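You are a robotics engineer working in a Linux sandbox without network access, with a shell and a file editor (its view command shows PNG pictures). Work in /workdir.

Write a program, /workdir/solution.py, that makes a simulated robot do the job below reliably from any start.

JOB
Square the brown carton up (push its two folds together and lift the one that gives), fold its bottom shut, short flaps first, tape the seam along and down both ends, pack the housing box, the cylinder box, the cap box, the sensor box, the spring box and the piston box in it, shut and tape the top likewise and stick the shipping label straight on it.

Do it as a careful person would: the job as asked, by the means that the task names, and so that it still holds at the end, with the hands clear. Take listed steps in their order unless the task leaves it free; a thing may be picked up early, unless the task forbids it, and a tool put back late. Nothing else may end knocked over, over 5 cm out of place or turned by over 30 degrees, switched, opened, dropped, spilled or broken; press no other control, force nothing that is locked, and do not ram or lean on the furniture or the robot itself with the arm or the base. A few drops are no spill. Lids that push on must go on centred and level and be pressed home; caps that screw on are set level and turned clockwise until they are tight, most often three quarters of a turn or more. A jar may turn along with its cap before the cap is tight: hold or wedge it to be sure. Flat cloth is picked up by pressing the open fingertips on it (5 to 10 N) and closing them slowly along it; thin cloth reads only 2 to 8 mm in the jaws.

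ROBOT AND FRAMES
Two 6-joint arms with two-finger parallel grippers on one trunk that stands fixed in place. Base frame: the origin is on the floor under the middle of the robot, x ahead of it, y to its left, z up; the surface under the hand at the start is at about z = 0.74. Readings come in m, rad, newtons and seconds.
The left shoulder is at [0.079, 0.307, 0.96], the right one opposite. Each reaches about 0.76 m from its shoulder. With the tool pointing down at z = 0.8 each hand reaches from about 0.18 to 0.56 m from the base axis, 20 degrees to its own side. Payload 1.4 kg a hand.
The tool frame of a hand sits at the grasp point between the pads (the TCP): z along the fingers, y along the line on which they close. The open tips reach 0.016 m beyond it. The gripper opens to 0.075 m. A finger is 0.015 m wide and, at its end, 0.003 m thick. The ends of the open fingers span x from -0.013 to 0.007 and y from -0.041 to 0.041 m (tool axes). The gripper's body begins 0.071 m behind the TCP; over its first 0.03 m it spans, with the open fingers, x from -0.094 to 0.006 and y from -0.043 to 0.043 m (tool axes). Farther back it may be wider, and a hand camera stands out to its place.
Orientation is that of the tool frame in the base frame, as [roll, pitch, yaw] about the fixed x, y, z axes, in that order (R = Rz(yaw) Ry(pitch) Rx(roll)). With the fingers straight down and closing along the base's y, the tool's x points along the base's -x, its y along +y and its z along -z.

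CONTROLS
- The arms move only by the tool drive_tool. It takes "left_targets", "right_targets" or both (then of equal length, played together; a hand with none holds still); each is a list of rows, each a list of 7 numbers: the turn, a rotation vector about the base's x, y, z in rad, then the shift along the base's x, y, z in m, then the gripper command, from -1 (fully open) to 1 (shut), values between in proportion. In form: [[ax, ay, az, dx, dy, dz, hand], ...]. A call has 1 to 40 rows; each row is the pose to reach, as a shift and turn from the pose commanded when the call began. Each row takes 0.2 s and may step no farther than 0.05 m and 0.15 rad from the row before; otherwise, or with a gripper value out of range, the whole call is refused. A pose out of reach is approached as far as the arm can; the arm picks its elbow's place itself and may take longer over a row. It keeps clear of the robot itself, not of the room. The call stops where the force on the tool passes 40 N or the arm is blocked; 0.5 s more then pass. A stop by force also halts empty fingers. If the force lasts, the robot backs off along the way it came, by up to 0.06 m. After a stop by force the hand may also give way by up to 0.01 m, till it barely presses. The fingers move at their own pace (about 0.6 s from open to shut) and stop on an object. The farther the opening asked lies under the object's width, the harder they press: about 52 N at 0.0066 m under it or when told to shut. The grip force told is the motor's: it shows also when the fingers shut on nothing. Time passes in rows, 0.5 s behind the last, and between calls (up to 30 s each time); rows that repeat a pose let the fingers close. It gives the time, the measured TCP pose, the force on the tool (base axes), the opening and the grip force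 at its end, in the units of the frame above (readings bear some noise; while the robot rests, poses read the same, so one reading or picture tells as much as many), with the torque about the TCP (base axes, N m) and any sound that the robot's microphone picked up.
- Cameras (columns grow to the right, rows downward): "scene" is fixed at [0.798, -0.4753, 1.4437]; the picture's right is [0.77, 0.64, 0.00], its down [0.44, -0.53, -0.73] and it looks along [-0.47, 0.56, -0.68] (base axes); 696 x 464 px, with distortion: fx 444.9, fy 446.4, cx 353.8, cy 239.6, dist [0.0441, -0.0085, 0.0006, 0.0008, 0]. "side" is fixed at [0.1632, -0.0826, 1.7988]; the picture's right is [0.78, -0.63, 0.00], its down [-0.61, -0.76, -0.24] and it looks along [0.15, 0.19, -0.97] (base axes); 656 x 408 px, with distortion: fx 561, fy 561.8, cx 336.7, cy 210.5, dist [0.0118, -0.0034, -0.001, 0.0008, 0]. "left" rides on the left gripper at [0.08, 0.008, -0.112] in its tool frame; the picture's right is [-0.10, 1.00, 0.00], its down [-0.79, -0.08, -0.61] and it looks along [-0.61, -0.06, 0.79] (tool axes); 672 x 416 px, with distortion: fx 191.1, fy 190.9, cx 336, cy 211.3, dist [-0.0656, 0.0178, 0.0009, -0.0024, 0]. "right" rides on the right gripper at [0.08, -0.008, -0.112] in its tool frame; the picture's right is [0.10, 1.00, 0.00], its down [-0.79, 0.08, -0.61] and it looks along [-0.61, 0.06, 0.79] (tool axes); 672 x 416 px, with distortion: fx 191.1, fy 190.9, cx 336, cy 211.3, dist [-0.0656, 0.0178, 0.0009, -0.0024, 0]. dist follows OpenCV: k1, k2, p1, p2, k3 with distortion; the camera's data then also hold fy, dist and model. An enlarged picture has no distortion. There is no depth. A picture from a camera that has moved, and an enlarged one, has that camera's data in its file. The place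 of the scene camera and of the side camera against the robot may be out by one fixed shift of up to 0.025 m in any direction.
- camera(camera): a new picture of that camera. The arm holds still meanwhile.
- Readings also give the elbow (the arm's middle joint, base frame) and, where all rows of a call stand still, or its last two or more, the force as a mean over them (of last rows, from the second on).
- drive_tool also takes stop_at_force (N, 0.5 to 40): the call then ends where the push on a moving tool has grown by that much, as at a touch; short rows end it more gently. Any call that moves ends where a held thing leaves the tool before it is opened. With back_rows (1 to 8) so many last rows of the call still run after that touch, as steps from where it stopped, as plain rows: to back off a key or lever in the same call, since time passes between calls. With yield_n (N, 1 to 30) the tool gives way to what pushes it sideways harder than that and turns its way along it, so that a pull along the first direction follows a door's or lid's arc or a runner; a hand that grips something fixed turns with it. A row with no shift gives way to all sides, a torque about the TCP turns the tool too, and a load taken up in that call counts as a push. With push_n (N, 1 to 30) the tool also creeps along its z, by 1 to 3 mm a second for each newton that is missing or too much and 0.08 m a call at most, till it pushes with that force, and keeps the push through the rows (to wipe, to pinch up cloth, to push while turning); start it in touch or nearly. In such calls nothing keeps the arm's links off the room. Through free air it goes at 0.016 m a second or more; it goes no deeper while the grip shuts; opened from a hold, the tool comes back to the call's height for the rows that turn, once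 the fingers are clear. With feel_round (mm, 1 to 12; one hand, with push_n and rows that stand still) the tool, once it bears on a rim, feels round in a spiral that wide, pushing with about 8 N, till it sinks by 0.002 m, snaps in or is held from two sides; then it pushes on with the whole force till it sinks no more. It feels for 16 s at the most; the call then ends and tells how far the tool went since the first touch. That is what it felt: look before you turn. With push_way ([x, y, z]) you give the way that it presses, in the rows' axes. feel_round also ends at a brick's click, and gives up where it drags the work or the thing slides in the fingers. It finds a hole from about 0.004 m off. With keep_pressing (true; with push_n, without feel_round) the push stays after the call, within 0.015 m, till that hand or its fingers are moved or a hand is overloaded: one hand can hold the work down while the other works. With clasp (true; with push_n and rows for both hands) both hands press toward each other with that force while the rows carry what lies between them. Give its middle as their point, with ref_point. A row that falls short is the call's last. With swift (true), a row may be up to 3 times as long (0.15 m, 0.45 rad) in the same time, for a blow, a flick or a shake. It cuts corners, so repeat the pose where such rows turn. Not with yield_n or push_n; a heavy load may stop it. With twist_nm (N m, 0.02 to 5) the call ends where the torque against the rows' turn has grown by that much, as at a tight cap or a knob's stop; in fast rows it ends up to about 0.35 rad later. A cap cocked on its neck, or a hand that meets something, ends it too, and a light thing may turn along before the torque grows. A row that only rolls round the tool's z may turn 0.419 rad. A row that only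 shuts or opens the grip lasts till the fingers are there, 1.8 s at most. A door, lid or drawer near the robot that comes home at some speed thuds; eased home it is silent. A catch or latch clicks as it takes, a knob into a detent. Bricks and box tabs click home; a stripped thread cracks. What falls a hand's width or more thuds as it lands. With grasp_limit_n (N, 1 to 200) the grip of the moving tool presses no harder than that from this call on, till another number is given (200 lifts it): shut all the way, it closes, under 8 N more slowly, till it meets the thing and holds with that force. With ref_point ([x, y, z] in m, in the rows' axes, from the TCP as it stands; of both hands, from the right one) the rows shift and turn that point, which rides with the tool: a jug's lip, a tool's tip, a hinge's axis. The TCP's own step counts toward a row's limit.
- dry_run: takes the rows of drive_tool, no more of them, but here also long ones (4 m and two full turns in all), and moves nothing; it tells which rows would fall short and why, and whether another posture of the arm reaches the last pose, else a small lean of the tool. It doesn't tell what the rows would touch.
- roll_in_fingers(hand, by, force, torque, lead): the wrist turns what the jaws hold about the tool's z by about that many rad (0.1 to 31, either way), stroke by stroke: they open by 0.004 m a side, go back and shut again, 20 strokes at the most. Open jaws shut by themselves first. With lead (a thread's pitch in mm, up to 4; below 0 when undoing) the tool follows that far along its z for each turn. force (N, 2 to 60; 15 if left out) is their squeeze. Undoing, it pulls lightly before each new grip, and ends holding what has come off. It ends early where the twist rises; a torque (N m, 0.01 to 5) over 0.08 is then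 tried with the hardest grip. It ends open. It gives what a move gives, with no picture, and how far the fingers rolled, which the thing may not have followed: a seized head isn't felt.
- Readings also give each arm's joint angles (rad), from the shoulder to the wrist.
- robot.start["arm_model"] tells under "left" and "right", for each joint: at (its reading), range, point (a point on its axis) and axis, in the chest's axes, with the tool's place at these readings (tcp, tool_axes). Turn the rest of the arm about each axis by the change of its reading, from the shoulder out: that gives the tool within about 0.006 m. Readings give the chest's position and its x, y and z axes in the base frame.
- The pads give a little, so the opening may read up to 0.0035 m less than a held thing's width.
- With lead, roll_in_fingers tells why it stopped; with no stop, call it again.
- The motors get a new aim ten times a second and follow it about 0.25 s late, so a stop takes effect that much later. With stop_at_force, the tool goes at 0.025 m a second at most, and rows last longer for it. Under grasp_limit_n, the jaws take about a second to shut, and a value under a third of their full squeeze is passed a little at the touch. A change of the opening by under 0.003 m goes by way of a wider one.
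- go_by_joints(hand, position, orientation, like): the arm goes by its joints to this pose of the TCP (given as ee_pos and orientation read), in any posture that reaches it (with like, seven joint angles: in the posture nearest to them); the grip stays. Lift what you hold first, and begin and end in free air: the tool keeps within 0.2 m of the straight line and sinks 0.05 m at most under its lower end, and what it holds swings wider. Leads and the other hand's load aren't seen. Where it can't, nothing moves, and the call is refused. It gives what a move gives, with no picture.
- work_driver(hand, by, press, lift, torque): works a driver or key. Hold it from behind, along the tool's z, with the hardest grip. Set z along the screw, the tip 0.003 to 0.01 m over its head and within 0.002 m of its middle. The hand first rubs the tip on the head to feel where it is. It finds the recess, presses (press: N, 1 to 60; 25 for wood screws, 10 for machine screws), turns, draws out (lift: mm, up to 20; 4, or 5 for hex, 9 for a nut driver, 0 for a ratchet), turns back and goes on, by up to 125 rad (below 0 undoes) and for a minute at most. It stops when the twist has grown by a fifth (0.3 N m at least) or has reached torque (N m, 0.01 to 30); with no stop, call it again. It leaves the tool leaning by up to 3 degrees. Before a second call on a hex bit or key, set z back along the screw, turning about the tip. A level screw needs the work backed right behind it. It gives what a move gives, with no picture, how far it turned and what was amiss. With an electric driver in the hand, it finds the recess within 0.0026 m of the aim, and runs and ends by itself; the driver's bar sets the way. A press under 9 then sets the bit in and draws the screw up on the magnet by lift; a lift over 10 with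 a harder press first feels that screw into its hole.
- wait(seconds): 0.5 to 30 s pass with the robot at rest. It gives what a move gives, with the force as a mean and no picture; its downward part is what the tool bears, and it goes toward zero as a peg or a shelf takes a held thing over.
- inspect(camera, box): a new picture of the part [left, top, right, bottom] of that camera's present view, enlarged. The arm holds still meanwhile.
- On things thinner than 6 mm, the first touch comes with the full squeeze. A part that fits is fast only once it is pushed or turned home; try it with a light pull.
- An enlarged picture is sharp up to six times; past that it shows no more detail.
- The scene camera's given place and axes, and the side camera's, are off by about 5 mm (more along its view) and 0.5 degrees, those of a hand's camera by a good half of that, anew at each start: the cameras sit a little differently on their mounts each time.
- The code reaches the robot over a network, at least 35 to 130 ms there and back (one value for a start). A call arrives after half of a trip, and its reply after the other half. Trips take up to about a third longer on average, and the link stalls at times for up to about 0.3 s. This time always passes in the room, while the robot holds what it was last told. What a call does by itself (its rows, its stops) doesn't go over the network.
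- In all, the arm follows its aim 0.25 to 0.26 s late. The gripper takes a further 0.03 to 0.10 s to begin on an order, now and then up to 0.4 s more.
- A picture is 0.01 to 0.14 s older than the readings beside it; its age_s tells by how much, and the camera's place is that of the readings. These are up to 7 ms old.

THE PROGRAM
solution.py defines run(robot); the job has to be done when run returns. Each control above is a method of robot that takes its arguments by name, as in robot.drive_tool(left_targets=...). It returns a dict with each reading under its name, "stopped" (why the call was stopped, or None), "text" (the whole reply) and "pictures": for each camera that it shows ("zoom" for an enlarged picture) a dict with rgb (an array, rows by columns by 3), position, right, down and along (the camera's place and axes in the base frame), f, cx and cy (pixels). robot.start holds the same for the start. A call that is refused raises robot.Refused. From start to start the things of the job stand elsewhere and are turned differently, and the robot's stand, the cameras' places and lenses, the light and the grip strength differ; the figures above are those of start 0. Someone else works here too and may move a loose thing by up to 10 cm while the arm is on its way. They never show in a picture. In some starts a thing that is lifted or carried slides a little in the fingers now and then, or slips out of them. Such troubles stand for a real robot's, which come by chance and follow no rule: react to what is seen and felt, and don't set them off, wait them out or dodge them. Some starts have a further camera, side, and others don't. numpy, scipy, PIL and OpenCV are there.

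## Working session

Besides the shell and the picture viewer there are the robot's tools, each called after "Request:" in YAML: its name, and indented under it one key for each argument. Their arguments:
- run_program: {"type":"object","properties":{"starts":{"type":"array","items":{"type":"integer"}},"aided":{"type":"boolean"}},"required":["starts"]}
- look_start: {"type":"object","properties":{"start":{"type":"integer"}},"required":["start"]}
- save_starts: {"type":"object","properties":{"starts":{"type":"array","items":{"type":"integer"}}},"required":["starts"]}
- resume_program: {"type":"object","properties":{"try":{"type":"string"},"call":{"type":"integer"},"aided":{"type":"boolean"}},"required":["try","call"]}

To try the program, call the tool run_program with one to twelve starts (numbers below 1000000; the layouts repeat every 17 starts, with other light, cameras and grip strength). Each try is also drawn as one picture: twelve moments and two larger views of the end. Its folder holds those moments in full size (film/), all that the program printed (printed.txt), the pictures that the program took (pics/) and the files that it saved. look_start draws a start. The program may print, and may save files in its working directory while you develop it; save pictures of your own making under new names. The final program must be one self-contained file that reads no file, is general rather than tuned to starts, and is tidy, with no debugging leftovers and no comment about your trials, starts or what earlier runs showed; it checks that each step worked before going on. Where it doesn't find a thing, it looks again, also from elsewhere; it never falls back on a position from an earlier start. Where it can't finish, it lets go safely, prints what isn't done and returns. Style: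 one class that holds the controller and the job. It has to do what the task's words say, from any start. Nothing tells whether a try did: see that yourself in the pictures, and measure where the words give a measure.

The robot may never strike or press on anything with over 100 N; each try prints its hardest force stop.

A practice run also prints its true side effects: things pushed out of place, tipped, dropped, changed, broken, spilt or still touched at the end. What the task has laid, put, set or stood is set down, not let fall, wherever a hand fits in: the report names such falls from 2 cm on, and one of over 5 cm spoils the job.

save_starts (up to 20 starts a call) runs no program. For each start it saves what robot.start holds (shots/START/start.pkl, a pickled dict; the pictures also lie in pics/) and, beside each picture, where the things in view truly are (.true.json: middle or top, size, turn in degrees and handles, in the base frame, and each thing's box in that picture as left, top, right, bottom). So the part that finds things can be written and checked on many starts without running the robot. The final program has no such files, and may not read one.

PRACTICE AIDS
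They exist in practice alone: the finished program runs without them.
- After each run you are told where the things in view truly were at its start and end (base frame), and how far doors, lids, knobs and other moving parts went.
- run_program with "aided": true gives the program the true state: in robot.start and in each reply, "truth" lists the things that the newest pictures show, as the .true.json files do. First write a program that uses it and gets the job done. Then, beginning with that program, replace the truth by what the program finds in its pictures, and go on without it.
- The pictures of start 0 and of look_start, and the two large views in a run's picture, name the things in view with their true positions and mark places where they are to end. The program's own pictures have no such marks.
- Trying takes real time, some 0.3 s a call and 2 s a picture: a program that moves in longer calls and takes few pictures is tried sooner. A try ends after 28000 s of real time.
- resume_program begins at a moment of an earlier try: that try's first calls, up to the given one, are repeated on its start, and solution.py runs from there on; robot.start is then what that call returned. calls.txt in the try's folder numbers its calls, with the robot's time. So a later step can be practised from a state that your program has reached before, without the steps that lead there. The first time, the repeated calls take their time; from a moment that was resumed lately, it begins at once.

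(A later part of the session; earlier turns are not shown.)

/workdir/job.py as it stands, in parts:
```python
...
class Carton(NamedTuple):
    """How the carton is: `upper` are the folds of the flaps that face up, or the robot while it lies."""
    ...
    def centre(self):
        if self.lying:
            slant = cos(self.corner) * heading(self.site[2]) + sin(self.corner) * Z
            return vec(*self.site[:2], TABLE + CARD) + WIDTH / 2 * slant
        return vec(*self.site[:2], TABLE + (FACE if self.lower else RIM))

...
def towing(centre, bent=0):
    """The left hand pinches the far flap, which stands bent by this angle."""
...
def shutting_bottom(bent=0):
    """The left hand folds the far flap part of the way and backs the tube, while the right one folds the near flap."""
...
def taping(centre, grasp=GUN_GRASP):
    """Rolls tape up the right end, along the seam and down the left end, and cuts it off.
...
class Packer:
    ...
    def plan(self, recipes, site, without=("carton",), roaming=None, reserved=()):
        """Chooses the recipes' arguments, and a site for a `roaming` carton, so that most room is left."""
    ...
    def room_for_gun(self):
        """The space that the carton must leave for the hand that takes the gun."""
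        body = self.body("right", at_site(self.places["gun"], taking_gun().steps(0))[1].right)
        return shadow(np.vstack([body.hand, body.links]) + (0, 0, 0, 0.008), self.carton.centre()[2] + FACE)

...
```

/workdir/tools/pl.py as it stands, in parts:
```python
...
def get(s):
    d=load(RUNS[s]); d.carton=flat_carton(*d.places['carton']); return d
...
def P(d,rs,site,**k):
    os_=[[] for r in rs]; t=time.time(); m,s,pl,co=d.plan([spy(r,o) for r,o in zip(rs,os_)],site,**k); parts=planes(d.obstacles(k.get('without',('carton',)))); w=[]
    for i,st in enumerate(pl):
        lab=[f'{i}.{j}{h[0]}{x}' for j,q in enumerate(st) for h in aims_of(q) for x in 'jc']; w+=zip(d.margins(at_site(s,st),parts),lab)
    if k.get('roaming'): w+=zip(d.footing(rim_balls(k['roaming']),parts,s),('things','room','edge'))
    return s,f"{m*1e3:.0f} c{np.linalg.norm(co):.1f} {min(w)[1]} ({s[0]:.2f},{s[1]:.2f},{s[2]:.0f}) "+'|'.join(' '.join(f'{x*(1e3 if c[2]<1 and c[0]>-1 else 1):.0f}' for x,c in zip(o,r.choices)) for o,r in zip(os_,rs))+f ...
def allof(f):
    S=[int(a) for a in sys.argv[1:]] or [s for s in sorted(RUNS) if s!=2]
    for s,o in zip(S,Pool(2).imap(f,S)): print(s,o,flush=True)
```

```bash
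cd /workdir; cat src/f_core.py
```

```text
class Packer:
    """Controls the robot and does the job."""

    def __init__(self, robot):
        self.robot = robot
        self.readings = robot.start
        self.cameras = {name: picture for name, picture in robot.start["pictures"].items() if name != "zoom"}
        self.errors = {name: np.zeros(18 if name in HANDS else 6) for name in self.cameras}
        self.casts = {}
        self.places = {}
        self.carton = self.gun_home = None
        self.outcomes = ()
        self.done = set()
        self.room = self.table = np.full(FLOOR.shape[:2], 1, np.float32)
        self.sent = {hand: self.read_pose(hand) for hand in HANDS}
        self.aims = {hand: Aim(*self.sent[hand], WIDE) for hand in HANDS}
        self.unsure = set()
        self.drag = {hand: np.zeros(6) for hand in HANDS}

    # ------------------------------------------------------------ readings

    def call(self, control, **arguments):
        reply = getattr(self.robot, control)(**arguments)
        if "left_ee_pos" in reply:
            self.readings = reply
        return reply

    def read_pose(self, hand):
        return (vec(*self.readings[hand + "_ee_pos"]),
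                Rotation.from_euler("xyz", self.readings[hand + "_orientation"]).as_matrix())

    def opening(self, hand):
        return self.readings[hand + "_opening"]

    def true_pose(self, hand, read=None, errors=None):
        """Where the tool truly is when its pose reads so."""
        errors = self.errors[hand] if errors is None else errors
        arm = chain(hand, joints_for(hand, *(read or self.read_pose(hand)))[0] + errors[:6])
        tilt, pivot = from_rotvec(errors[15:18]), vec(0.4, 0, TABLE)
        return pivot + errors[12:15] + tilt @ (arm.tcp - pivot), tilt @ arm.rot

    def joints(self, hand, aim):
        """The joint angles, as they would read, that put the tool truly at the aim, and their room."""
        errors = self.errors[hand]
        tilt, pivot = from_rotvec(-errors[15:18]), vec(0.4, 0, TABLE)
        joints, room = joints_for(hand, pivot + tilt @ (aim.pos - errors[12:15] - pivot), tilt @ aim.rot)
        joints -= errors[:6]
        return joints, min(joint_room(joints), room + 0.1)

    def aim_at(self, hand, joints):
        return Aim(*self.true_pose(hand, chain(hand, vec(*joints))[:2]), self.aims[hand].opening,
                   load=self.aims[hand].load)

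    # ------------------------------------------------------------ moving

    def command(self, hand, aim, drag):
        joints = loaded(hand, aim, self.joints(hand, aim)[0]) + drag
        return chain(hand, np.clip(joints, JOINT_RANGE[:, 0] + 0.02, JOINT_RANGE[:, 1] - 0.02))[:2]

    def move(self, *steps):
        """Takes the hands through the steps, in as few calls as may be."""
        paths = {hand: [self.aims[hand]] for step in steps for hand in aims_of(step)}
        for index, step in enumerate(steps):
            ends = {hand: (path[-1], getattr(step, hand) or path[-1]) for hand, path in paths.items()}
            count = max(self.rows_between(hand, *ends[hand], step.pace) for hand in paths)
            for hand, (start, end) in ends.items():
                paths[hand] += [blend(start, end, row / count) for row in range(1, count + 1)] + [end] * step.hold
            if step.grips or step.short or step.exact or index == len(steps) - 1:
                for first in range(1, len(paths[hand]), 40):
                    self.drive({hand: path[first:first + 40] for hand, path in paths.items()})
                if step.exact:
                    self.settle(step)
                paths = {hand: [self.aims[hand]] for hand in paths}
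                self.check(step)

    def miss(self, hand, aim):
        """From where the aim's point of the tool is to where it should be."""
        pos, rot = self.true_pose(hand)
        return aim.pos - pos + (aim.rot - rot) @ aim.at

    def check(self, step):
        for hand, aim in aims_of(step).items():
            if step.grips and not max(step.grips - 0.006, 0.0004) < self.opening(hand) < step.grips + 0.005:
                raise RuntimeError(f"the {hand} hand does not hold what it should")
            if step.short and self.miss(hand, aim)[2] < -step.short:
                raise RuntimeError(f"the {hand} hand does not get down to where it should")

    def settle(self, step):
        """Nudges the hands till they are at their aims, but for the way in which they press."""
        for _ in range(3):
            nudged = {}
            for hand, aim in aims_of(step).items():
                miss = self.miss(hand, aim)
                miss -= unit(aim.force) * (miss @ unit(aim.force))
                if np.linalg.norm(miss) > 0.05:
                    raise RuntimeError(f"something holds the {hand} hand back")
                if np.linalg.norm(miss) > 0.0016:
                    nudge = np.clip(0.8 * miss, -0.012, 0.012)
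                    nudged[hand] = [aim._replace(pos=self.aims[hand].pos + share * nudge) for share in (0.4, 0.8, 1)]
            if not nudged:
                return
            self.drive(nudged)

    def rows_between(self, hand, start, end, pace):
        (pos0, rot0), (pos1, rot1) = (self.command(hand, aim, 0) for aim in (start, end))
        return int(max(np.linalg.norm(pos1 - pos0) / pace, np.linalg.norm(to_rotvec(rot1 @ rot0.T)) / 0.12)) + 1

    def rows_for(self, hand, path):
        """The rows that take a hand along a path, leading each joint by what its friction holds it back."""
        (sent_pos, sent_rot), before, rows = self.sent[hand], self.joints(hand, self.aims[hand])[0], [np.zeros(7)]
        for aim in path:
            joints, last = self.joints(hand, aim)[0], from_rotvec(rows[-1][:3])
            self.drag[hand], before = np.clip(self.drag[hand] + 2 * (joints - before), -JOINT_DRAG, JOINT_DRAG), joints
            pos, rot = self.command(hand, aim, self.drag[hand])
            turned = from_rotvec(at_most(to_rotvec(rot @ sent_rot.T @ last.T), 0.145)) @ last
            moved = rows[-1][3:6] + at_most(pos - sent_pos - rows[-1][3:6], 0.049)
            rows.append(np.r_[to_rotvec(turned), moved, 1 - 2 * aim.opening / WIDE])
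        return np.array(rows)

    def drive(self, paths):
        """Sends the hands along paths of equal length, going on past rows that fall only a little short."""
        rows = {hand: self.rows_for(hand, path) for hand, path in paths.items()}
        reply = self.call("drive_tool", **{hand + "_targets": rows[hand][1:].tolist() for hand in paths})
        if reply["stopped"]:
            for hand in HANDS:
                self.sent[hand] = self.read_pose(hand)
                self.aims[hand] = Aim(*self.true_pose(hand), self.aims[hand].opening, load=self.aims[hand].load)
            self.unsure = set(HANDS)
            raise RuntimeError(reply["stopped"])
        shorts = {hand: (int(row), float(metres), float(radians)) for hand, row, metres, radians in re.findall(
            r"(left|right) hand out of reach.*?row (\d+).*?short by (\S+) m and (\S+) rad", reply["text"])}
        done = min([row for row, _, _ in shorts.values()] + [len(path) for path in paths.values()])
        for hand, path in paths.items():
            (before, row), (_, metres, radians) = rows[hand][done - 1:done + 1], shorts.get(hand, ZERO)
            self.sent[hand] = (self.sent[hand][0] + row[3:6] + at_most((before - row)[3:6], metres),
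                               from_rotvec(row[:3] + at_most((before - row)[:3], radians)) @ self.sent[hand][1])
            self.aims[hand] = path[done - 1]
        self.unsure |= set(shorts)
        for hand, (_, metres, radians) in shorts.items():
            if metres > 0.03 or radians > 0.14:
                self.aims[hand] = self.aim_at(hand, joints_for(hand, *self.sent[hand])[0])
                raise RuntimeError(f"the {hand} hand cannot reach where it should")
        if any(path[done:] for path in paths.values()):
            self.drive({hand: path[done:] for hand, path in paths.items()})

    def body(self, hand, aim):
        joints, room = self.joints(hand, aim)
        told = loaded(hand, aim, joints)
        balls, arm = hand_balls(round(aim.opening, 3)), chain(hand, told)
        links = link_balls(arm)
        return Body(np.vstack([placed(np.vstack([balls, aim.load.balls]), aim.pos, aim.rot), links[-2:]]),
                    placed(balls, arm.tcp, arm.rot), links[:-2],
                    min(room - 0.1, joint_room(told), 2 * (JOINT_GIVE - np.abs(told - joints).max()),
                        6 * (TOOL_GIVE - np.linalg.norm(arm.tcp - aim.pos))))

    def clearance(self, own, other, solids):
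        """The room to spare between one arm's body and the other's, the stand, walls and solids."""
        real = np.vstack([own.hand, own.links])
        least = min(gap(np.vstack([own.hand, own.told, own.links[-3:] + (0, 0, 0, 0.014)]), STAND) - 0.015,
                    gap(real, solids), (on_floor(self.room, real) - real[:, 3]).min())
        if other is not None:
            least = min(least, apart(real, np.vstack([other.hand, other.links])) - 0.01,
                        apart(own.links, np.vstack(other[1:3])) - 0.05, apart(own.told, other.links) - 0.05)
        return least

    def obstacles(self, without=()):
        """The parts of all things that stand on the table."""
        parts = [TABLE_TOP] + (self.carton.parts() if self.carton and "carton" not in without else [])
        for name, place in self.places.items():
            if name not in without and name != "carton":
                parts += THINGS[name].model(*place)
        return parts

    def travel(self, hand, goal):
        """Takes a hand through free air to an aim, round whatever is in the way."""
        solids, other = planes(self.obstacles()), self.body(OTHER[hand], self.aims[OTHER[hand]])
        first, last = (np.clip(self.joints(hand, aim)[0], *JOINT_RANGE.T) for aim in (self.aims[hand], goal))

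        def on_the_way(joints):
            return self.aim_at(hand, joints)._replace(opening=goal.opening)

        def spare(joints):
            return self.clearance(self.body(hand, on_the_way(joints)), other, solids)

        def between(stops):
            return np.vstack([np.linspace(a, b, int(np.abs((b - a) * JOINT_LEVER).sum() / 0.04) + 2)[1:]
                              for a, b in zip(stops, stops[1:])])

        ends = [(joints, min(spare(joints), 0.02) - 0.003) for joints in (first, last)]
        chance = np.random.default_rng(0)
        detours = [[np.clip(first + share * (last - first) + chance.normal(0, size, 6) / np.sqrt(JOINT_LEVER),
                            JOINT_RANGE[:, 0] + 0.05, JOINT_RANGE[:, 1] - 0.05) for share in shares]
                   for size in np.linspace(0.05, 0.4, 250) for shares in ((0.5,), (0.1, 0.9))]
        best = (-np.inf, None)
        for stops in [[]] + detours:
            path, worst = between([first, *stops, last]), 0
            for joints in chance.permutation(path):
                wanted = min(0.02, *(end + 0.1 * np.abs((joints - at) * JOINT_LEVER).sum() for at, end in ends))
                worst = min(worst, spare(joints) - wanted)
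                if worst < best[0]:
                    break
            else:
                best = (worst, path)
            if best[0] >= 0:
                break
        if best[0] < -0.022:
            raise RuntimeError(f"there is no free way for the {hand} hand")
        self.move(*(Step(**{hand: aim}, pace=0.04) for aim in [*map(on_the_way, best[1][:-1]), goal]))

    def park(self, *hands):
        for hand in hands:
            if np.abs(self.joints(hand, self.aims[hand])[0] - PARKED).max() > 0.02:
                self.travel(hand, self.aim_at(hand, PARKED))
            if hand in self.unsure:
                self.unsure.remove(hand)
                self.call("go_by_joints", hand=hand, position=self.sent[hand][0].tolist(),
                          orientation=Rotation.from_matrix(self.sent[hand][1]).as_euler("xyz").tolist(),
                          like=list(self.readings[hand + "_joint angles"]))

    # ------------------------------------------------------------ planning

    def busy(self, hand):
        """Whether a hand presses on something or carries it."""
        return bool(self.aims[hand].force.any() or self.aims[hand].load.name)

    def margins(self, steps, solids):
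        """For each aim of the steps, the room to spare in the joints and round the arm, in metres."""
        margins, bodies = [], {hand: self.body(hand, self.aims[hand]) for hand in HANDS if self.busy(hand)}
        for step in steps:
            bodies.update({hand: self.body(hand, aim) for hand, aim in aims_of(step).items()})
            for hand in aims_of(step):
                margins += [0.1 * bodies[hand].room, self.clearance(bodies[hand], bodies.get(OTHER[hand]), solids)]
        return margins

    def footing(self, rim, solids, site):
        """The room to spare round a carton's rim at a site, and between its foot and the table's edge."""
        balls = placed(rim, vec(*site[:2], 0), turn(Z, site[2]))
        return [gap(balls, solids), on_floor(self.room, balls).min() - 0.02,
                on_floor(self.table, 0.75 * balls[:, :2] + 0.25 * site[:2]).min()]

    def plan(self, recipes, site, without=("carton",), roaming=None, reserved=()):
        """Chooses the recipes' arguments, and a site for a `roaming` carton, so that most room is left."""
        solids = planes(self.obstacles(without))
        footing = partial(self.footing, roaming and rim_balls(roaming), planes([*self.obstacles(without), *reserved]))
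        sites = [(0.15, site[0], 0.65), (-0.4, site[1], 0.4), (-160, site[2], 30)] if roaming else []
        low, best, high = np.reshape(sum((list(recipe.choices) for recipe in recipes), sites), (-1, 3)).T
        liked = 1 + np.clip((best - low) / (high - low), 0.02, 0.98)

        @lru_cache(None)
        def judge(index, place, choice):
            steps = recipes[index].steps(*choice)
            return steps, self.margins(at_site(place, steps), solids)

        def outcome(shares):
            values = iter(low + (shares - 1) * (high - low))
            place = vec(*islice(values, 3)) if roaming else site
            judged = [judge(index, tuple(place), tuple(islice(values, len(recipe.choices))))
                      for index, recipe in enumerate(recipes)]
            margins = sum((margins for _, margins in judged), [])
            if roaming:
                margins += footing(place) * 4 + [footing(on_way)[0] + EASE
                                                 for on_way in np.linspace(roaming.site, place, 6)[1:-1]]
            lack = np.maximum(1 - np.array(margins) / EASE, 0)
            return Plan(min(margins), place, [steps for steps, _ in judged],
                        np.r_[lack * (1 + np.minimum(lack, 3)), 0.7 * (shares - liked)])

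        def cost(shares):
            return np.linalg.norm(outcome(shares).costs)

        if len(liked) == 0 or cost(liked) == 0:
            return outcome(liked)
        chance, starts = np.random.default_rng(0), [liked]
        for _ in range(6000 if roaming else 12):
            shares = np.clip(liked + chance.normal(0.1, 0.15, len(liked)), 1.02, 1.98)
            shares[:len(sites)] = chance.uniform(1, 2, len(sites))
            if len(starts) < 120 and (not roaming or min(footing(low + (shares - 1) * (high - low))) > 0):
                starts.append(shares)
        ends = []
        for shares in sorted(starts, key=cost)[:5 if roaming else 2]:
            ends.append(optimize.least_squares(lambda x: outcome(x).costs, shares, bounds=(1, 2), diff_step=0.002,
                                               x_scale=0.03, ftol=0.003, max_nfev=25).x)
            if cost(ends[-1]) < 1:
                break
        return outcome(min(ends, key=cost))

    # ------------------------------------------------------------ looking

    def camera_pose(self, view, errors):
        pos, rot = view["given"]
        if view["camera"] not in HANDS:
            return pos + errors[:3], from_rotvec(errors[3:]) @ rot
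        (read_pos, read_rot), (true_pos, true_rot) = view["read"], self.true_pose(view["camera"], view["read"], errors)
        return (true_pos + true_rot @ (read_rot.T @ (pos - read_pos) + errors[6:9]),
                true_rot @ from_rotvec(errors[9:12]) @ read_rot.T @ rot)

    def optics(self, camera, picture):
        view = {"camera": camera, "read": camera in HANDS and self.read_pose(camera), "maps": {},
                "given": (vec(*picture["position"]), frame(vec(*picture["along"]), x=vec(*picture["right"]))),
                "focal": vec(picture["f"], picture.get("fy", picture["f"])),
                "middle": vec(picture["cx"], picture["cy"]), "dist": vec(*picture.get("dist", np.zeros(5)))}
        view["pose"] = self.camera_pose(view, self.errors[camera])
        return view

    def develop(self, camera, picture):
        """A picture with its optics, its colours freed of the cast, and a mask of the robot's arms."""
        view = self.optics(camera, picture)
        view["rgb"] = cv2.GaussianBlur(np.asarray(picture["rgb"], np.float32), (0, 0), 0.7)
        logs = np.log(view["rgb"] + 4)
        tone = np.dstack([logs[..., 0] - logs[..., 1], logs[..., 2] - logs[..., 1], logs.mean(2)])
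        if camera not in self.casts:
            self.casts[camera] = colour_cast(view, tone)
        view["tone"] = tone - self.casts[camera]
        height, width = tone.shape[:2]
        grid = np.stack(np.meshgrid(np.arange(2, width, 4), np.arange(2, height, 4)), -1)
        ways, hidden = rays(view, grid), False
        for hand in HANDS:
            balls = np.vstack(self.body(hand, Aim(*self.true_pose(hand), self.opening(hand)))[::2])
            offsets, radii = balls[:, :3] - view["pose"][0], balls[:, 3] + (0.003 if hand == camera else 0.01)
            tangents = (offsets ** 2).sum(1) - radii ** 2
            hidden |= (ways @ offsets[tangents > 0.003].T > np.sqrt(tangents[tangents > 0.003])).any(1)
        if view["pose"][0][0] < 0.2:
            hidden |= first_hits(view["pose"][0], ways, [BEAM])[1] == 0
        view["free"] = cv2.resize(1 - hidden.reshape(grid.shape[:2]).astype(np.float32), (width, height))
        return view

    def look(self, camera):
        return self.develop(camera, self.call("camera", camera=camera)["pictures"][camera])

    def watch(self, point, radius):
        """Enlarged views of a place from the fixed cameras."""
        views = []
        for camera in sorted(set(self.cameras) - set(HANDS)):
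            optics = self.optics(camera, self.cameras[camera])
            half = radius * optics["focal"] / np.linalg.norm(point - optics["pose"][0])
            size = np.shape(self.cameras[camera]["rgb"])[1::-1]
            box = np.clip(project(optics, point) + [-half, half], 0, size).astype(int)
            if (box[1] - box[0] > 0.8 * half).all():
                reply = self.call("inspect", camera=camera, box=box.ravel().tolist())
                views.append(self.develop(camera, reply["pictures"]["zoom"]))
        return views

    def find(self, name, views, region, least=0.45):
        """Seeks a thing within a region of FLOOR and gives its place, or None."""
        thing, others = THINGS[name], self.obstacles([name, "board"])
        best, merit = None, 0
        for middle in patches(mosaic(views, thing.colour, thing.height) * region, thing.width, region, thing.patches):
            near = best_views(views, vec(*middle, TABLE + thing.height), 0.02 + 0.7 * thing.width, 5)
            for view in near[:3]:
                rough = search([view], thing.model, middle, 0.015 + thing.width / 3, thing.yaws, others[1:],
                               0.004 + thing.width / 30)
                for _, *guess in rough[rough[:, 0] > max(merit, 0.15)][:2]:
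                    place, _, share = fit([view], lambda x: thing.model(*x), guess, PLACE_DOUBT,
                                          (0.012, 0.007, 0.004), others[1:])
                    if share > least and gap(np.array([[*place[:2], TABLE + 0.02, 0.015]]), planes(others)) > 0:
                        support = share * np.mean([search([each], thing.model, place[:2], 0.008, place[2:], others[1:],
                                                          0.004)[0, 0] for each in near])
                        best, merit = (place, support) if support > merit else (best, merit)
        return best
```

```bash
cd /workdir; cat dev.py; cat /tmp/res.py; cat tools/rol.py; cat /tmp/t3.py; cat tools/pl.py
```

```text
"""dev wrapper: builds job from src/, logs calls, compares with truth, saves state for resume"""
import sys,os,glob,pickle,json,time,traceback,copy
os.environ.setdefault('OMP_NUM_THREADS','1'); os.environ.setdefault('OPENBLAS_NUM_THREADS','1')
SRC=''.join(open(_f).read() for _f in sorted(glob.glob('/workdir/src/*.py'))); open('job.py','w').write(SRC); exec(compile(SRC,os.path.abspath('job.py'),'exec'))
def f3(v,n=3): return ('['+' '.join(f'{x:.{n}f}' for x in v)+']').replace('-0 ','0 ').replace('-0]','0]')
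Load.__new__.__defaults__=(None,)
def restore(s,res):
    s.unsure=set(); s.done={'survey'}; s.outcomes=(); s.gun_home=None; s.__dict__.update(pickle.load(open(res,'rb')))
    s.aims={h:a if a.load.centre is not None else a._replace(load=NO_LOAD) for h,a in s.aims.items()}
class Dev(Packer):
    def __init__(s,robot,res=None):
        s.fh=open('log.txt','w'); s.rec=open('rec.pkl','wb'); s.n=0; s.truth={}; s.seen={}; s.t0=time.time(); s.npic=0
        if res:
            restore(s,res); s.robot=robot
        else:
            super().__init__(robot); s.note('start',{},robot.start)
    def log(s,*a): print(*a,file=s.fh,flush=True)
    def keep(s,tag):
        pickle.dump({k:v for k,v in s.__dict__.items() if k not in('robot','fh','rec','t0','npic','V','chunk','after','roller','stop','maxfail','nfail')},open(f'state_{tag}.pkl','wb'))
        s.log(f'=== {tag} call {s.n} t={s.readings["time_s"]:.0f} real={time.time()-s.t0:.0f} cpu={time.process_time():.0f}')
    def note(s,control,a,r):
        pickle.dump((s.n,control,a,{**r,'pictures':{k:{**p,'rgb':cv2.imencode('.png',p['rgb'])[1]} for k,p in (r.get('pictures') or {}).items() if control in('start','camera','inspect')}}),s.rec); s.rec.flush()
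        o=[]
        if control not in('camera','inspect'): s.fresh=set()
        for t in r.get('truth') or []:
            k=t['name']; s.truth[k]=t; s.fresh.add(k)
            if 'now' in t:
                a=''.join(w[0] if w!='back' else 'k' for w in k.split()[2:]); b=t['now']
                if a not in('kw','rw') and abs(s.seen.get(a,0)-b)>1.5: o.append(f'{a}={b:.0f}'); s.seen[a]=b
            elif 'centre' in t and 'hose' not in k:
                a=k.split()[-1] if 'box' not in k else k.split()[0]; b=np.r_[np.array(t['centre'])*1e3,t['yaw'],t['tilt']]
                if k in s.seen and np.abs(s.seen[k]-b).max()>2.5: o.append(a+f3(b,0)); s.seen[k]=b
                s.seen.setdefault(k,b)
        if any(x.startswith('carton') for x in o): o=[x for x in o if not x.startswith(tuple(BOXES))]
        return ' '.join(o)
    def call(s,control,**a):
        r=super().call(control,**a); s.n+=1; s.extra=s.note(control,a,r)
        ex=[l[:160] for l in r['text'].split('\n') if l and not l.startswith(('stops so far','left_','right_','chest','time_s','left joints allow','right joints allow','taken','hardest press','head pan'))]
        if ex and control=='drive_tool': s.extra+=' !! '+' | '.join(ex)
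        if control!='drive_tool' and s.extra: s.log(f'#{s.n}',s.extra)
        return r
    chunk=40
    def drive(s,steps):
        n=len(next(iter(steps.values()))); k=40 if any(f.name=='travel' for f in traceback.extract_stack()) else s.chunk if s.n<getattr(s,'chunk_till',1e9) else 40
        for i in range(0,n,k): s.drive1({h:P[i:i+k] for h,P in steps.items()})
    after=None
    def drive1(s,steps):
        try: super().drive(steps)
        finally:
            fr=[f for f in traceback.extract_stack() if f.filename.endswith('job.py') and f.name not in('move','travel','drive','settle')] or traceback.extract_stack()[-3:-2]
            o=f'#{s.n} {fr[-1].name[:7]}'
            for h,P in steps.items():
                p,R=s.true_pose(h); a=P[-1]; F=np.array(s.readings[h+'_force']); e=(p+R@a.at-a.pos-a.rot@a.at)*1e3
                o+=f' {h[0].upper()}'+(f'e{f3(e,0)}' if abs(e).max()>3 else '')+(f'F{f3(F,0)}' if abs(F).max()>4 else '')
                if s.readings[h+'_grip_force']>3 and s.opening(h)>.0002: o+=f" op{s.opening(h)*1e3:.1f}"
            if s.after==s.roller: s.roller(' '.join(re.findall('heard: (.*)',s.extra)))
            elif not(fr[-1].name in('survey','park','approach') and not s.extra):
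                s.log(o,s.extra)
                if s.after: s.after()
    def fit_carton(s,views,carton,widely):
        c,sh=super().fit_carton(views,carton,widely); o=f'   fit{len(views)}{"W"*widely} {sh:.2f} {f3(c.site*[1e3,1e3,1],0)} c{c.corner:.0f} {f3(c.upper,0)}'
        t=s.true_carton()
        if t: o+=' err'+f3(np.r_[(c.centre()-t[0]-s.gauge)*1e3,wrap(c.site[2]-t[1],180)],0)
        if sh>.45: s.log(o)
        s.npic+=1; cv2.imwrite(f'fit{s.n}_{s.npic}.jpg',np.hstack([crop(v,c.parts(),c.centre(),.24,360) for v in views])); return c,sh
    def true_carton(s):
        W={k:s.truth['brown carton'+k] for k in('',' back wall',' left wall',' right wall') if 'brown carton'+k in s.fresh}
        for a,b in(('',' back wall'),(' left wall',' right wall')):
            if a in W and b in W: p,q=np.array(W[a]['centre']),np.array(W[b]['centre']); return (p+q)/2,(azimuth(q-p) if a else W[a]['yaw'])
    def plan(s,recipes,site,*a,**k):
        t=time.time(); p=super().plan(recipes,site,*a,**k)
        if (p.margin<.006 or k.get('roaming')) and 'spy' not in recipes[0].steps.__qualname__: s.log(f'   plan {" ".join(r.steps.__qualname__[:7] for r in recipes)} m{p.margin*1e3:.0f}',f3(p.site*[1e3,1e3,1],0) if k.get('roaming') else '',f'{time.time()-t:.0f}s')
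        return p
    def stages(s,*names):
        for n in names:
            try: getattr(s,n.split('-')[0])(*n.split('-')[1:]) if isinstance(n,str) else n()
            except Exception as e:
                s.log('FAIL',n,repr(e) if isinstance(e,RuntimeError) else repr(e)+' '.join(f'{f.name}:{f.lineno}' for f in traceback.extract_tb(e.__traceback__))); s.keep('fail'); s.carton and s.watch(s.carton.centre(),.25); return False
            if n=='survey': s.compare()
            s.keep(n if isinstance(n,str) else n.__name__)
        return True
    gauge=np.zeros(3); nstage=0; stop=None
    def attempt(s,action):
        n='-'.join([action.func.__name__,*action.args]) if isinstance(action,partial) else action.__name__
        if n==s.stop: raise SystemExit
        def act():
            try: action()
            except Exception as e:
                s.log('FAIL',n,repr(e)[:200],' '.join(f'{f.name}:{f.lineno}' for f in traceback.extract_tb(e.__traceback__)[1:5 if isinstance(e,RuntimeError) else 20])); s.nfail=getattr(s,'nfail',0)+1; s.keep(f'fail{s.n}')
                if s.nfail>s.maxfail: s.carton and s.watch(s.carton.centre(),.25); raise SystemExit
                raise
        ok=super().attempt(act)
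        if ok and n=='survey': s.compare()
        if ok: s.keep(n+(str(s.n) if n=='recover' or os.path.exists(f'state_{n}.pkl') else ''))
        return ok
    maxfail=3
    def work(s):
        if type(s).__name__=='Dev': sys.stdout=open(os.devnull,'w')
        try: super().work(); s.log('END',[w for w,_ in s.undone()][:1])
        except SystemExit: s.log('STOPPED')
    def tape_profile(s,views):
        p=super().tape_profile(views); s.log('   tape',f3(p[[0,1,2,3,8,13,18,23,24,25,26]]*100,0),f'min{np.nanmin(p)*100:.0f}'); cv2.imwrite(f'tape{s.n}.png',unroll(s,views)); return p
    def true_grasp(s,hand,views,parts,grasp):
        g=super().true_grasp(hand,views,parts,grasp); s.log('   grasp',f3((g[0]-grasp[0])*1e3,0),f3(np.degrees(to_rotvec(g[1]@grasp[1].T)),0)); return g
    def fingertip(s,h):
        p=super().fingertip(h)
        if traceback.extract_stack()[-2].name=='square_up': s.log(f'   touch {h} {(p[2]-TABLE)*1e3:.1f}')
        return p
    def gun_grasp(s): s.grasp=super().gun_grasp(); return s.grasp
    def roller(s,x=''):
        a=s.aims['right']; p,R=s.true_pose('right'); g=getattr(s,'grasp',GUN_GRASP); G=R@g[1].T; C=turn(Z,-s.carton.site[2]); top=s.carton.centre()+FACE*Z
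        o=f"#{s.n} {x} tilt{np.degrees(np.arctan2(-G[2,0],(C@G)[0,0])):.0f} ax{f3(np.degrees(C@G[:,2])[::2],0)} aim{f3(C@(a.pos+a.rot@a.at-top)*1e3,0)} is{f3(C@(p+R@a.at-top)*1e3,0)}"
        if 'red tape gun' in s.fresh: o+=' true-est'+f3(C@(s.truth['red tape gun']['centre']+s.gauge-p+G@g[0])*1e3,0)
        s.log(o)
    def compare(s):
        t=s.truth.get('brown carton back wall')
        if t: s.gauge=np.r_[(s.places['carton']+.075*heading(s.places['carton'][2])-t['centre'])[:2],0]
        o=''
        for n,p in s.places.items():
            t=s.truth.get({'carton':'brown carton','gun':'red tape gun','label':'shipping label','board':'order board'}.get(n,n+' box'))
            if t:
                c=np.array(t['centre'])+(.075*heading(t['yaw']) if n=='carton' else 0)
                o+=f' {n[:3]}'+f3(np.r_[(p[:2]-c[:2])*1e3,wrap(p[2]-t['yaw']-(90 if n=='label' else 0),360 if n in('gun','label') else 180)],0)
        s.log('err',o)
def paint(v,parts,dim=True):
    im=np.ascontiguousarray((v['rgb']*((.7+.3*v['free'][...,None]) if dim else 1))[...,::-1].astype(np.uint8))
    if parts:
        o=outline(v,parts)
        for p,i in zip(o.pixel,o.inner): cv2.circle(im,tuple(np.round(p).astype(int).tolist()),1,(255,0,255) if i else (0,0,255),-1)
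    return im
def records(run):
    f=open(run+'/rec.pkl','rb')
    while True:
        try: n,c,a,r=pickle.load(f)
        except EOFError: return
        for p in r['pictures'].values(): p['rgb']=cv2.imdecode(p['rgb'],1)
        yield n,c,a,r
class Replay:
    Refused=ValueError
    def __init__(s,run): s.it=records(run); s.start=next(s.it)[3]
    def __getattr__(s,k):
        def f(**a):
            n,c,_,r=next(s.it); assert c==k,(n,c,k); return r
        return f
def crop(v,parts,p,r,size=260):
    c=project(v,p)[0]; k=size/2/(r*v['focal'][0]/max(.05,(p-v['pose'][0])@v['pose'][1][:,2]))
    im=cv2.warpAffine(np.ascontiguousarray((v['rgb']*(.8+.2*v['free'][...,None]))[...,::-1]),np.array([[k,0,size/2-k*c[0]],[0,k,size/2-k*c[1]]]),(size,size),flags=cv2.INTER_CUBIC).clip(0,255).astype(np.uint8)
    if parts:
        o=outline(v,parts)
        for q,i in zip((o.pixel-c)*k+size/2,o.inner): cv2.circle(im,tuple(np.round(q).astype(int).tolist()),1,(255,255,0) if i else (255,0,255),-1)
    return im
def roll(d,x,z,tilt,along=0,up=0,y=-.003,**how):
    a=holding(GUN_LOAD,d.grasp,vec(x,y,d.carton.centre()[2]+FACE+z),turn(Y,tilt)@turn(X,90),ROLLER,vec(along,0,up))
    d.move(*at_site(d.carton.site,[Step(right=a,**{'pace':.006,**how})]))
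def shot(d,p,r,cams=('scene','side'),size=300):
    p=d.carton.centre()+turn(Z,d.carton.site[2])@vec(*p)
    vs=[v for v in d.watch(p,r) if v['camera'] in cams]+[d.look(h) for h in HANDS if h in cams]
    d.V=getattr(d,'V',[])+[np.vstack([(255*(crop(v,None,p,r,size)/255)**.75).astype(np.uint8) for v in vs])]; cv2.imwrite('/workdir/v/a.png',np.hstack(d.V))
def unroll(d,views,c=None):
    """the seam's band, unrolled: left wall, top, right wall; best view of each"""
    c=c or d.carton; o=[]; R=turn(Z,c.site[2]); top=c.centre()+FACE*Z
    vv=np.arange(.06,-.06,-.001)[:,None,None]*Y
    for n,P in((-X,-END*X+np.arange(-.09,0,.001)[:,None]*Z),(Z,np.arange(-END,END,.001)[:,None]*X),(X,END*X-np.arange(0,.09,.001)[:,None]*Z)):
        Q=top+(P+vv)@R.T; m=Q.mean((0,1))
        v=max(views,key=lambda v:sample(v['free'],project(v,Q)).mean()**3*min(v['focal'][0],900)*((v['pose'][0]-m)@R@n)/np.linalg.norm(v['pose'][0]-m)**2)
        im=sample(v['rgb'],project(v,Q)); im=(im*150/np.median(im[...,0])).clip(0,255); im[:4,::10]=255; o+=[im,0*im[:,:2]]
    return np.hstack(o)[...,::-1].astype(np.uint8)
def tips(d):
    def f(x=''):
        C=turn(Z,-d.carton.site[2]); o=f'#{d.n}'; O=vec(*d.carton.site[:2],TABLE)
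        for h in HANDS:
            a=d.aims[h]; p,R=d.true_pose(h); o+=f' {h[0].upper()}{f3(C@(p+R@a.at-O)*1e3,0)}z{(a.pos+a.rot@a.at-O)[2]*1e3:.0f} F{f3((C@d.readings[h+"_force"])[::2],0)}'
        t=d.truth['brown carton']; w=[d.truth['brown carton '+k+' wall']['now'] for k in('left','right') if 'brown carton '+k+' wall' in d.fresh]
        d.log(o,f"c{f3(C@(t['centre']+d.gauge-O)*1e3,0)} y{wrap(t['yaw']-d.carton.site[2]):.0f} t{t['tilt']:.0f} w{f3(w[:1],1)}")
    d.roller=d.after=f
def walls(d):
    def f(x=''):
        T=d.truth; o=f'#{d.n}'
        c={k:np.array(T['brown carton'+k]['centre'])+d.gauge for k in('',' back wall',' left wall',' right wall')}
        up=unit(c[' back wall']-c['']); u=unit(c[' right wall']-c[' left wall']); ax=unit(cross(up,u)); n=cross(ax,up)
        for h in HANDS:
            a=d.aims[h]; p,R=d.true_pose(h); q=p+R@a.at-c[f' {h} wall']
            o+=f' {h[0].upper()}{f3(np.array([q@n,q@ax,q@up])*1e3,0)} F{f3(turn(Z,-d.carton.site[2])@d.readings[h+"_force"],0)}'
        d.log(o,f"z{(c[''][2]+c[' back wall'][2])/2*1e3:.0f} t{np.degrees(np.arcsin(-ax[2])):.0f} c{np.degrees(np.arccos(up@u)):.0f}",sum('brown carton'+k in d.fresh for k in c))
    d.roller=d.after=f
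def _span(s):
    v=Packer.span(s); C=turn(Z,-s.carton.site[2]); O=vec(*s.carton.site[:2],TABLE)
    s.log(f'   span{v*1e3:.0f}',*[f3(C@(p+R@CORNER-O)*1e3,1) for p,R in map(s.true_pose,HANDS)]); return v
Dev.span=_span
def true_roller(T):
    """roller centre relative to the true top centre of the carton, and the gun's true tilt"""
    g=T['red tape gun']; c=np.array(g['centre']); h=np.array(g['handles'][0])-c
    f,b=(np.array(T['brown carton'+k]['centre']) for k in('',' back wall')); psi=wrap(T['brown carton']['yaw']+50,180)-50; C=turn(Z,-psi); h=C@h
    tilt=np.degrees(np.arctan2(h[2],-h[0]))+HANDLE_OFF
    return C@(c-(f+b)/2)-FACE*Z+turn(Y,tilt)@turn(X,90)@ROLLER,tilt
HANDLE_OFF=10.5
import sys; sys.path.insert(0,'/workdir')
from dev import *
def run(robot):
    d=Dev(robot,'/workdir/runs/'+STATE); d.stop=STOP; d.maxfail=MAXF; d.chunk=CHUNK; d.work()
import sys; sys.path.insert(0,'/workdir/tools')
from views import *
for run in sys.argv[1:]:
    T={}; o=''; first=True
    for n,c,a,r in records('/workdir/runs/'+run):
        N={t['name']:t for t in r.get('truth') or []}; T.update(N); g=N.get('red tape gun')
        if g and first and g['tilt']<3: first=False; print(f3(turn(Z,-g['yaw'])@(np.array(g['handles'][0])-g['centre'])*1e3,1))
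        if g and c=='drive_tool' and g['tilt']>70:
            p,t=true_roller(T); h=' '.join(re.findall('heard: (.*)',r['text']))
            o+=f' #{n}{f3(p*1e3,0)}t{t:.0f}'+h.replace('rip','r').replace('snap','S').replace(', ','')
    print(run,o[:900])
import sys; sys.path.insert(0,'/workdir/tools')
from pl import *
def f(s):
    d=get(s); d.log=lambda *a:0; c=d.carton=Carton(vec(.39,0,-75),90,(90,0,90,0),lying=False); z=c.centre()[2]
    R=[shutting_bottom(),taping(z),ROLL_DOWN,ROLL_OVER,towing(z)]
    site,o=P(d,R,TAPING_SITE,roaming=c,reserved=[d.room_for_gun()])
    im=draw(d); poly(im,c._replace(site=site).parts(),(0,255,255)); poly(im,[d.room_for_gun()],(255,0,255)); cv2.putText(im,str(s),(5,20),0,.7,(255,255,255),2); cv2.imwrite(f'/tmp/m{s:02}.png',im[:,60:-70])
    return o
allof(f)
sheet([cv2.imread(f) for f in sorted(glob.glob('/tmp/m??.png'))])
import sys; sys.path.insert(0,'/workdir/tools')
from maps import *
from multiprocessing import Pool
def get(s):
    d=load(RUNS[s]); d.carton=flat_carton(*d.places['carton']); return d
def spy(r,o):
    def f(*a): o[:]=a; return r.steps(*a)
    return Recipe(f,r.choices)
def P(d,rs,site,**k):
    os_=[[] for r in rs]; t=time.time(); m,s,pl,co=d.plan([spy(r,o) for r,o in zip(rs,os_)],site,**k); parts=planes(d.obstacles(k.get('without',('carton',)))); w=[]
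    for i,st in enumerate(pl):
        lab=[f'{i}.{j}{h[0]}{x}' for j,q in enumerate(st) for h in aims_of(q) for x in 'jc']; w+=zip(d.margins(at_site(s,st),parts),lab)
    if k.get('roaming'): w+=zip(d.footing(rim_balls(k['roaming']),parts,s),('things','room','edge'))
    return s,f"{m*1e3:.0f} c{np.linalg.norm(co):.1f} {min(w)[1]} ({s[0]:.2f},{s[1]:.2f},{s[2]:.0f}) "+'|'.join(' '.join(f'{x*(1e3 if c[2]<1 and c[0]>-1 else 1):.0f}' for x,c in zip(o,r.choices)) for o,r in zip(os_,rs))+f' {time.time()-t:.0f}s'
def allof(f):
    S=[int(a) for a in sys.argv[1:]] or [s for s in sorted(RUNS) if s!=2]
    for s,o in zip(S,Pool(2).imap(f,S)): print(s,o,flush=True)
```

```bash
mkdir -p /tmp/w && cd /tmp/w && cat > /tmp/t4.py <<'E'
import sys; sys.path.insert(0,'/workdir/tools')
from pl import *
def f(s):
    d=get(s); d.log=lambda *a:0; c=d.carton=Carton(vec(.39,0,-75),90,(90,0,90,0),lying=False); z=c.centre()[2]
    R=[shutting_bottom(),taping(z),towing(z),ROLL_DOWN,ROLL_OVER]; O=[]
    def q(R,**k):
        site,o=P(d,R,TAPING_SITE,roaming=c,**k); O.append(' '.join(o.split()[i] for i in(0,2,3))+f' T{d.plan([taping(z)],site).margin*1e3:.0f}')
    q(R,reserved=[d.room_for_gun()]); q(R[:3],reserved=[d.room_for_gun()]); del d.places['gun']; q(R)
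    return ' | '.join(O)
allof(f)
E
time python /tmp/t4.py
```

```text
0 5 1.20lj (0.39,-0.10,-52) T5 | 10 1.18rc (0.42,-0.07,-40) T10 | 5 1.21rc (0.39,-0.10,-51) T5
1 10 1.20lj (0.42,-0.08,-46) T10 | 9 0.17lj (0.45,-0.10,-29) T10 | 10 1.18rc (0.40,-0.12,-51) T10
3 7 1.20lj (0.41,-0.05,-44) T8 | 12 0.17lj (0.45,-0.02,-33) T12 | 9 1.18rc (0.40,-0.11,-49) T10
4 9 1.20lj (0.43,-0.11,-49) T11 | 9 1.1lj (0.47,-0.10,-32) T10 | 9 1.18rc (0.43,-0.07,-45) T9
5 10 1.25lj (0.41,-0.11,-49) T10 | 11 1.18rc (0.45,-0.03,-32) T11 | 10 1.18rc (0.40,-0.11,-50) T10
6 10 1.18rc (0.40,-0.11,-50) T10 | 8 0.17lj (0.44,-0.10,-28) T10 | 10 1.18rc (0.40,-0.11,-50) T10
7 3 1.20lj (0.41,-0.13,-51) T11 | 2 0.17lj (0.43,-0.12,-24) T10 | 4 1.20lj (0.38,-0.17,-58) T10
8 9 1.18rc (0.40,-0.12,-51) T9 | 11 0.17lj (0.43,-0.08,-38) T11 | 9 1.18rc (0.40,-0.12,-51) T9
9 10 1.20lj (0.43,-0.10,-48) T10 | 11 0.17lj (0.45,-0.02,-32) T11 | 10 1.18rc (0.41,-0.11,-49) T10
10 6 1.20lj (0.40,-0.06,-45) T6 | 9 1.18rc (0.43,-0.08,-37) T9 | 7 1.20lj (0.35,-0.15,-58) T7
12 0 1.19rc (0.41,-0.00,-40) T0 | 9 1.18rc (0.44,-0.00,-32) T9 | 9 1.25lj (0.40,-0.13,-53) T10
13 -1 1.18rc (0.41,0.00,-39) T-1 | 9 1.18rc (0.44,-0.00,-32) T9 | 9 1.18rc (0.42,-0.10,-47) T10
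14 8 1.21rc (0.42,-0.05,-42) T9 | 11 1.18rc (0.46,-0.01,-32) T11 | 10 1.18rc (0.41,-0.10,-48) T10
15 4 3.0rj (0.39,-0.15,-56) T8 | 4 0.17lj (0.42,-0.16,-38) T8 | 4 3.0rj (0.39,-0.15,-56) T8
16 5 1.18rc (0.39,-0.05,-45) T3 | 7 1.20lj (0.40,-0.01,-39) T6 | 4 1.18rc (0.41,-0.06,-43) T2
real	9m26.840s
user	18m11.174s
sys	0m0.509s
```

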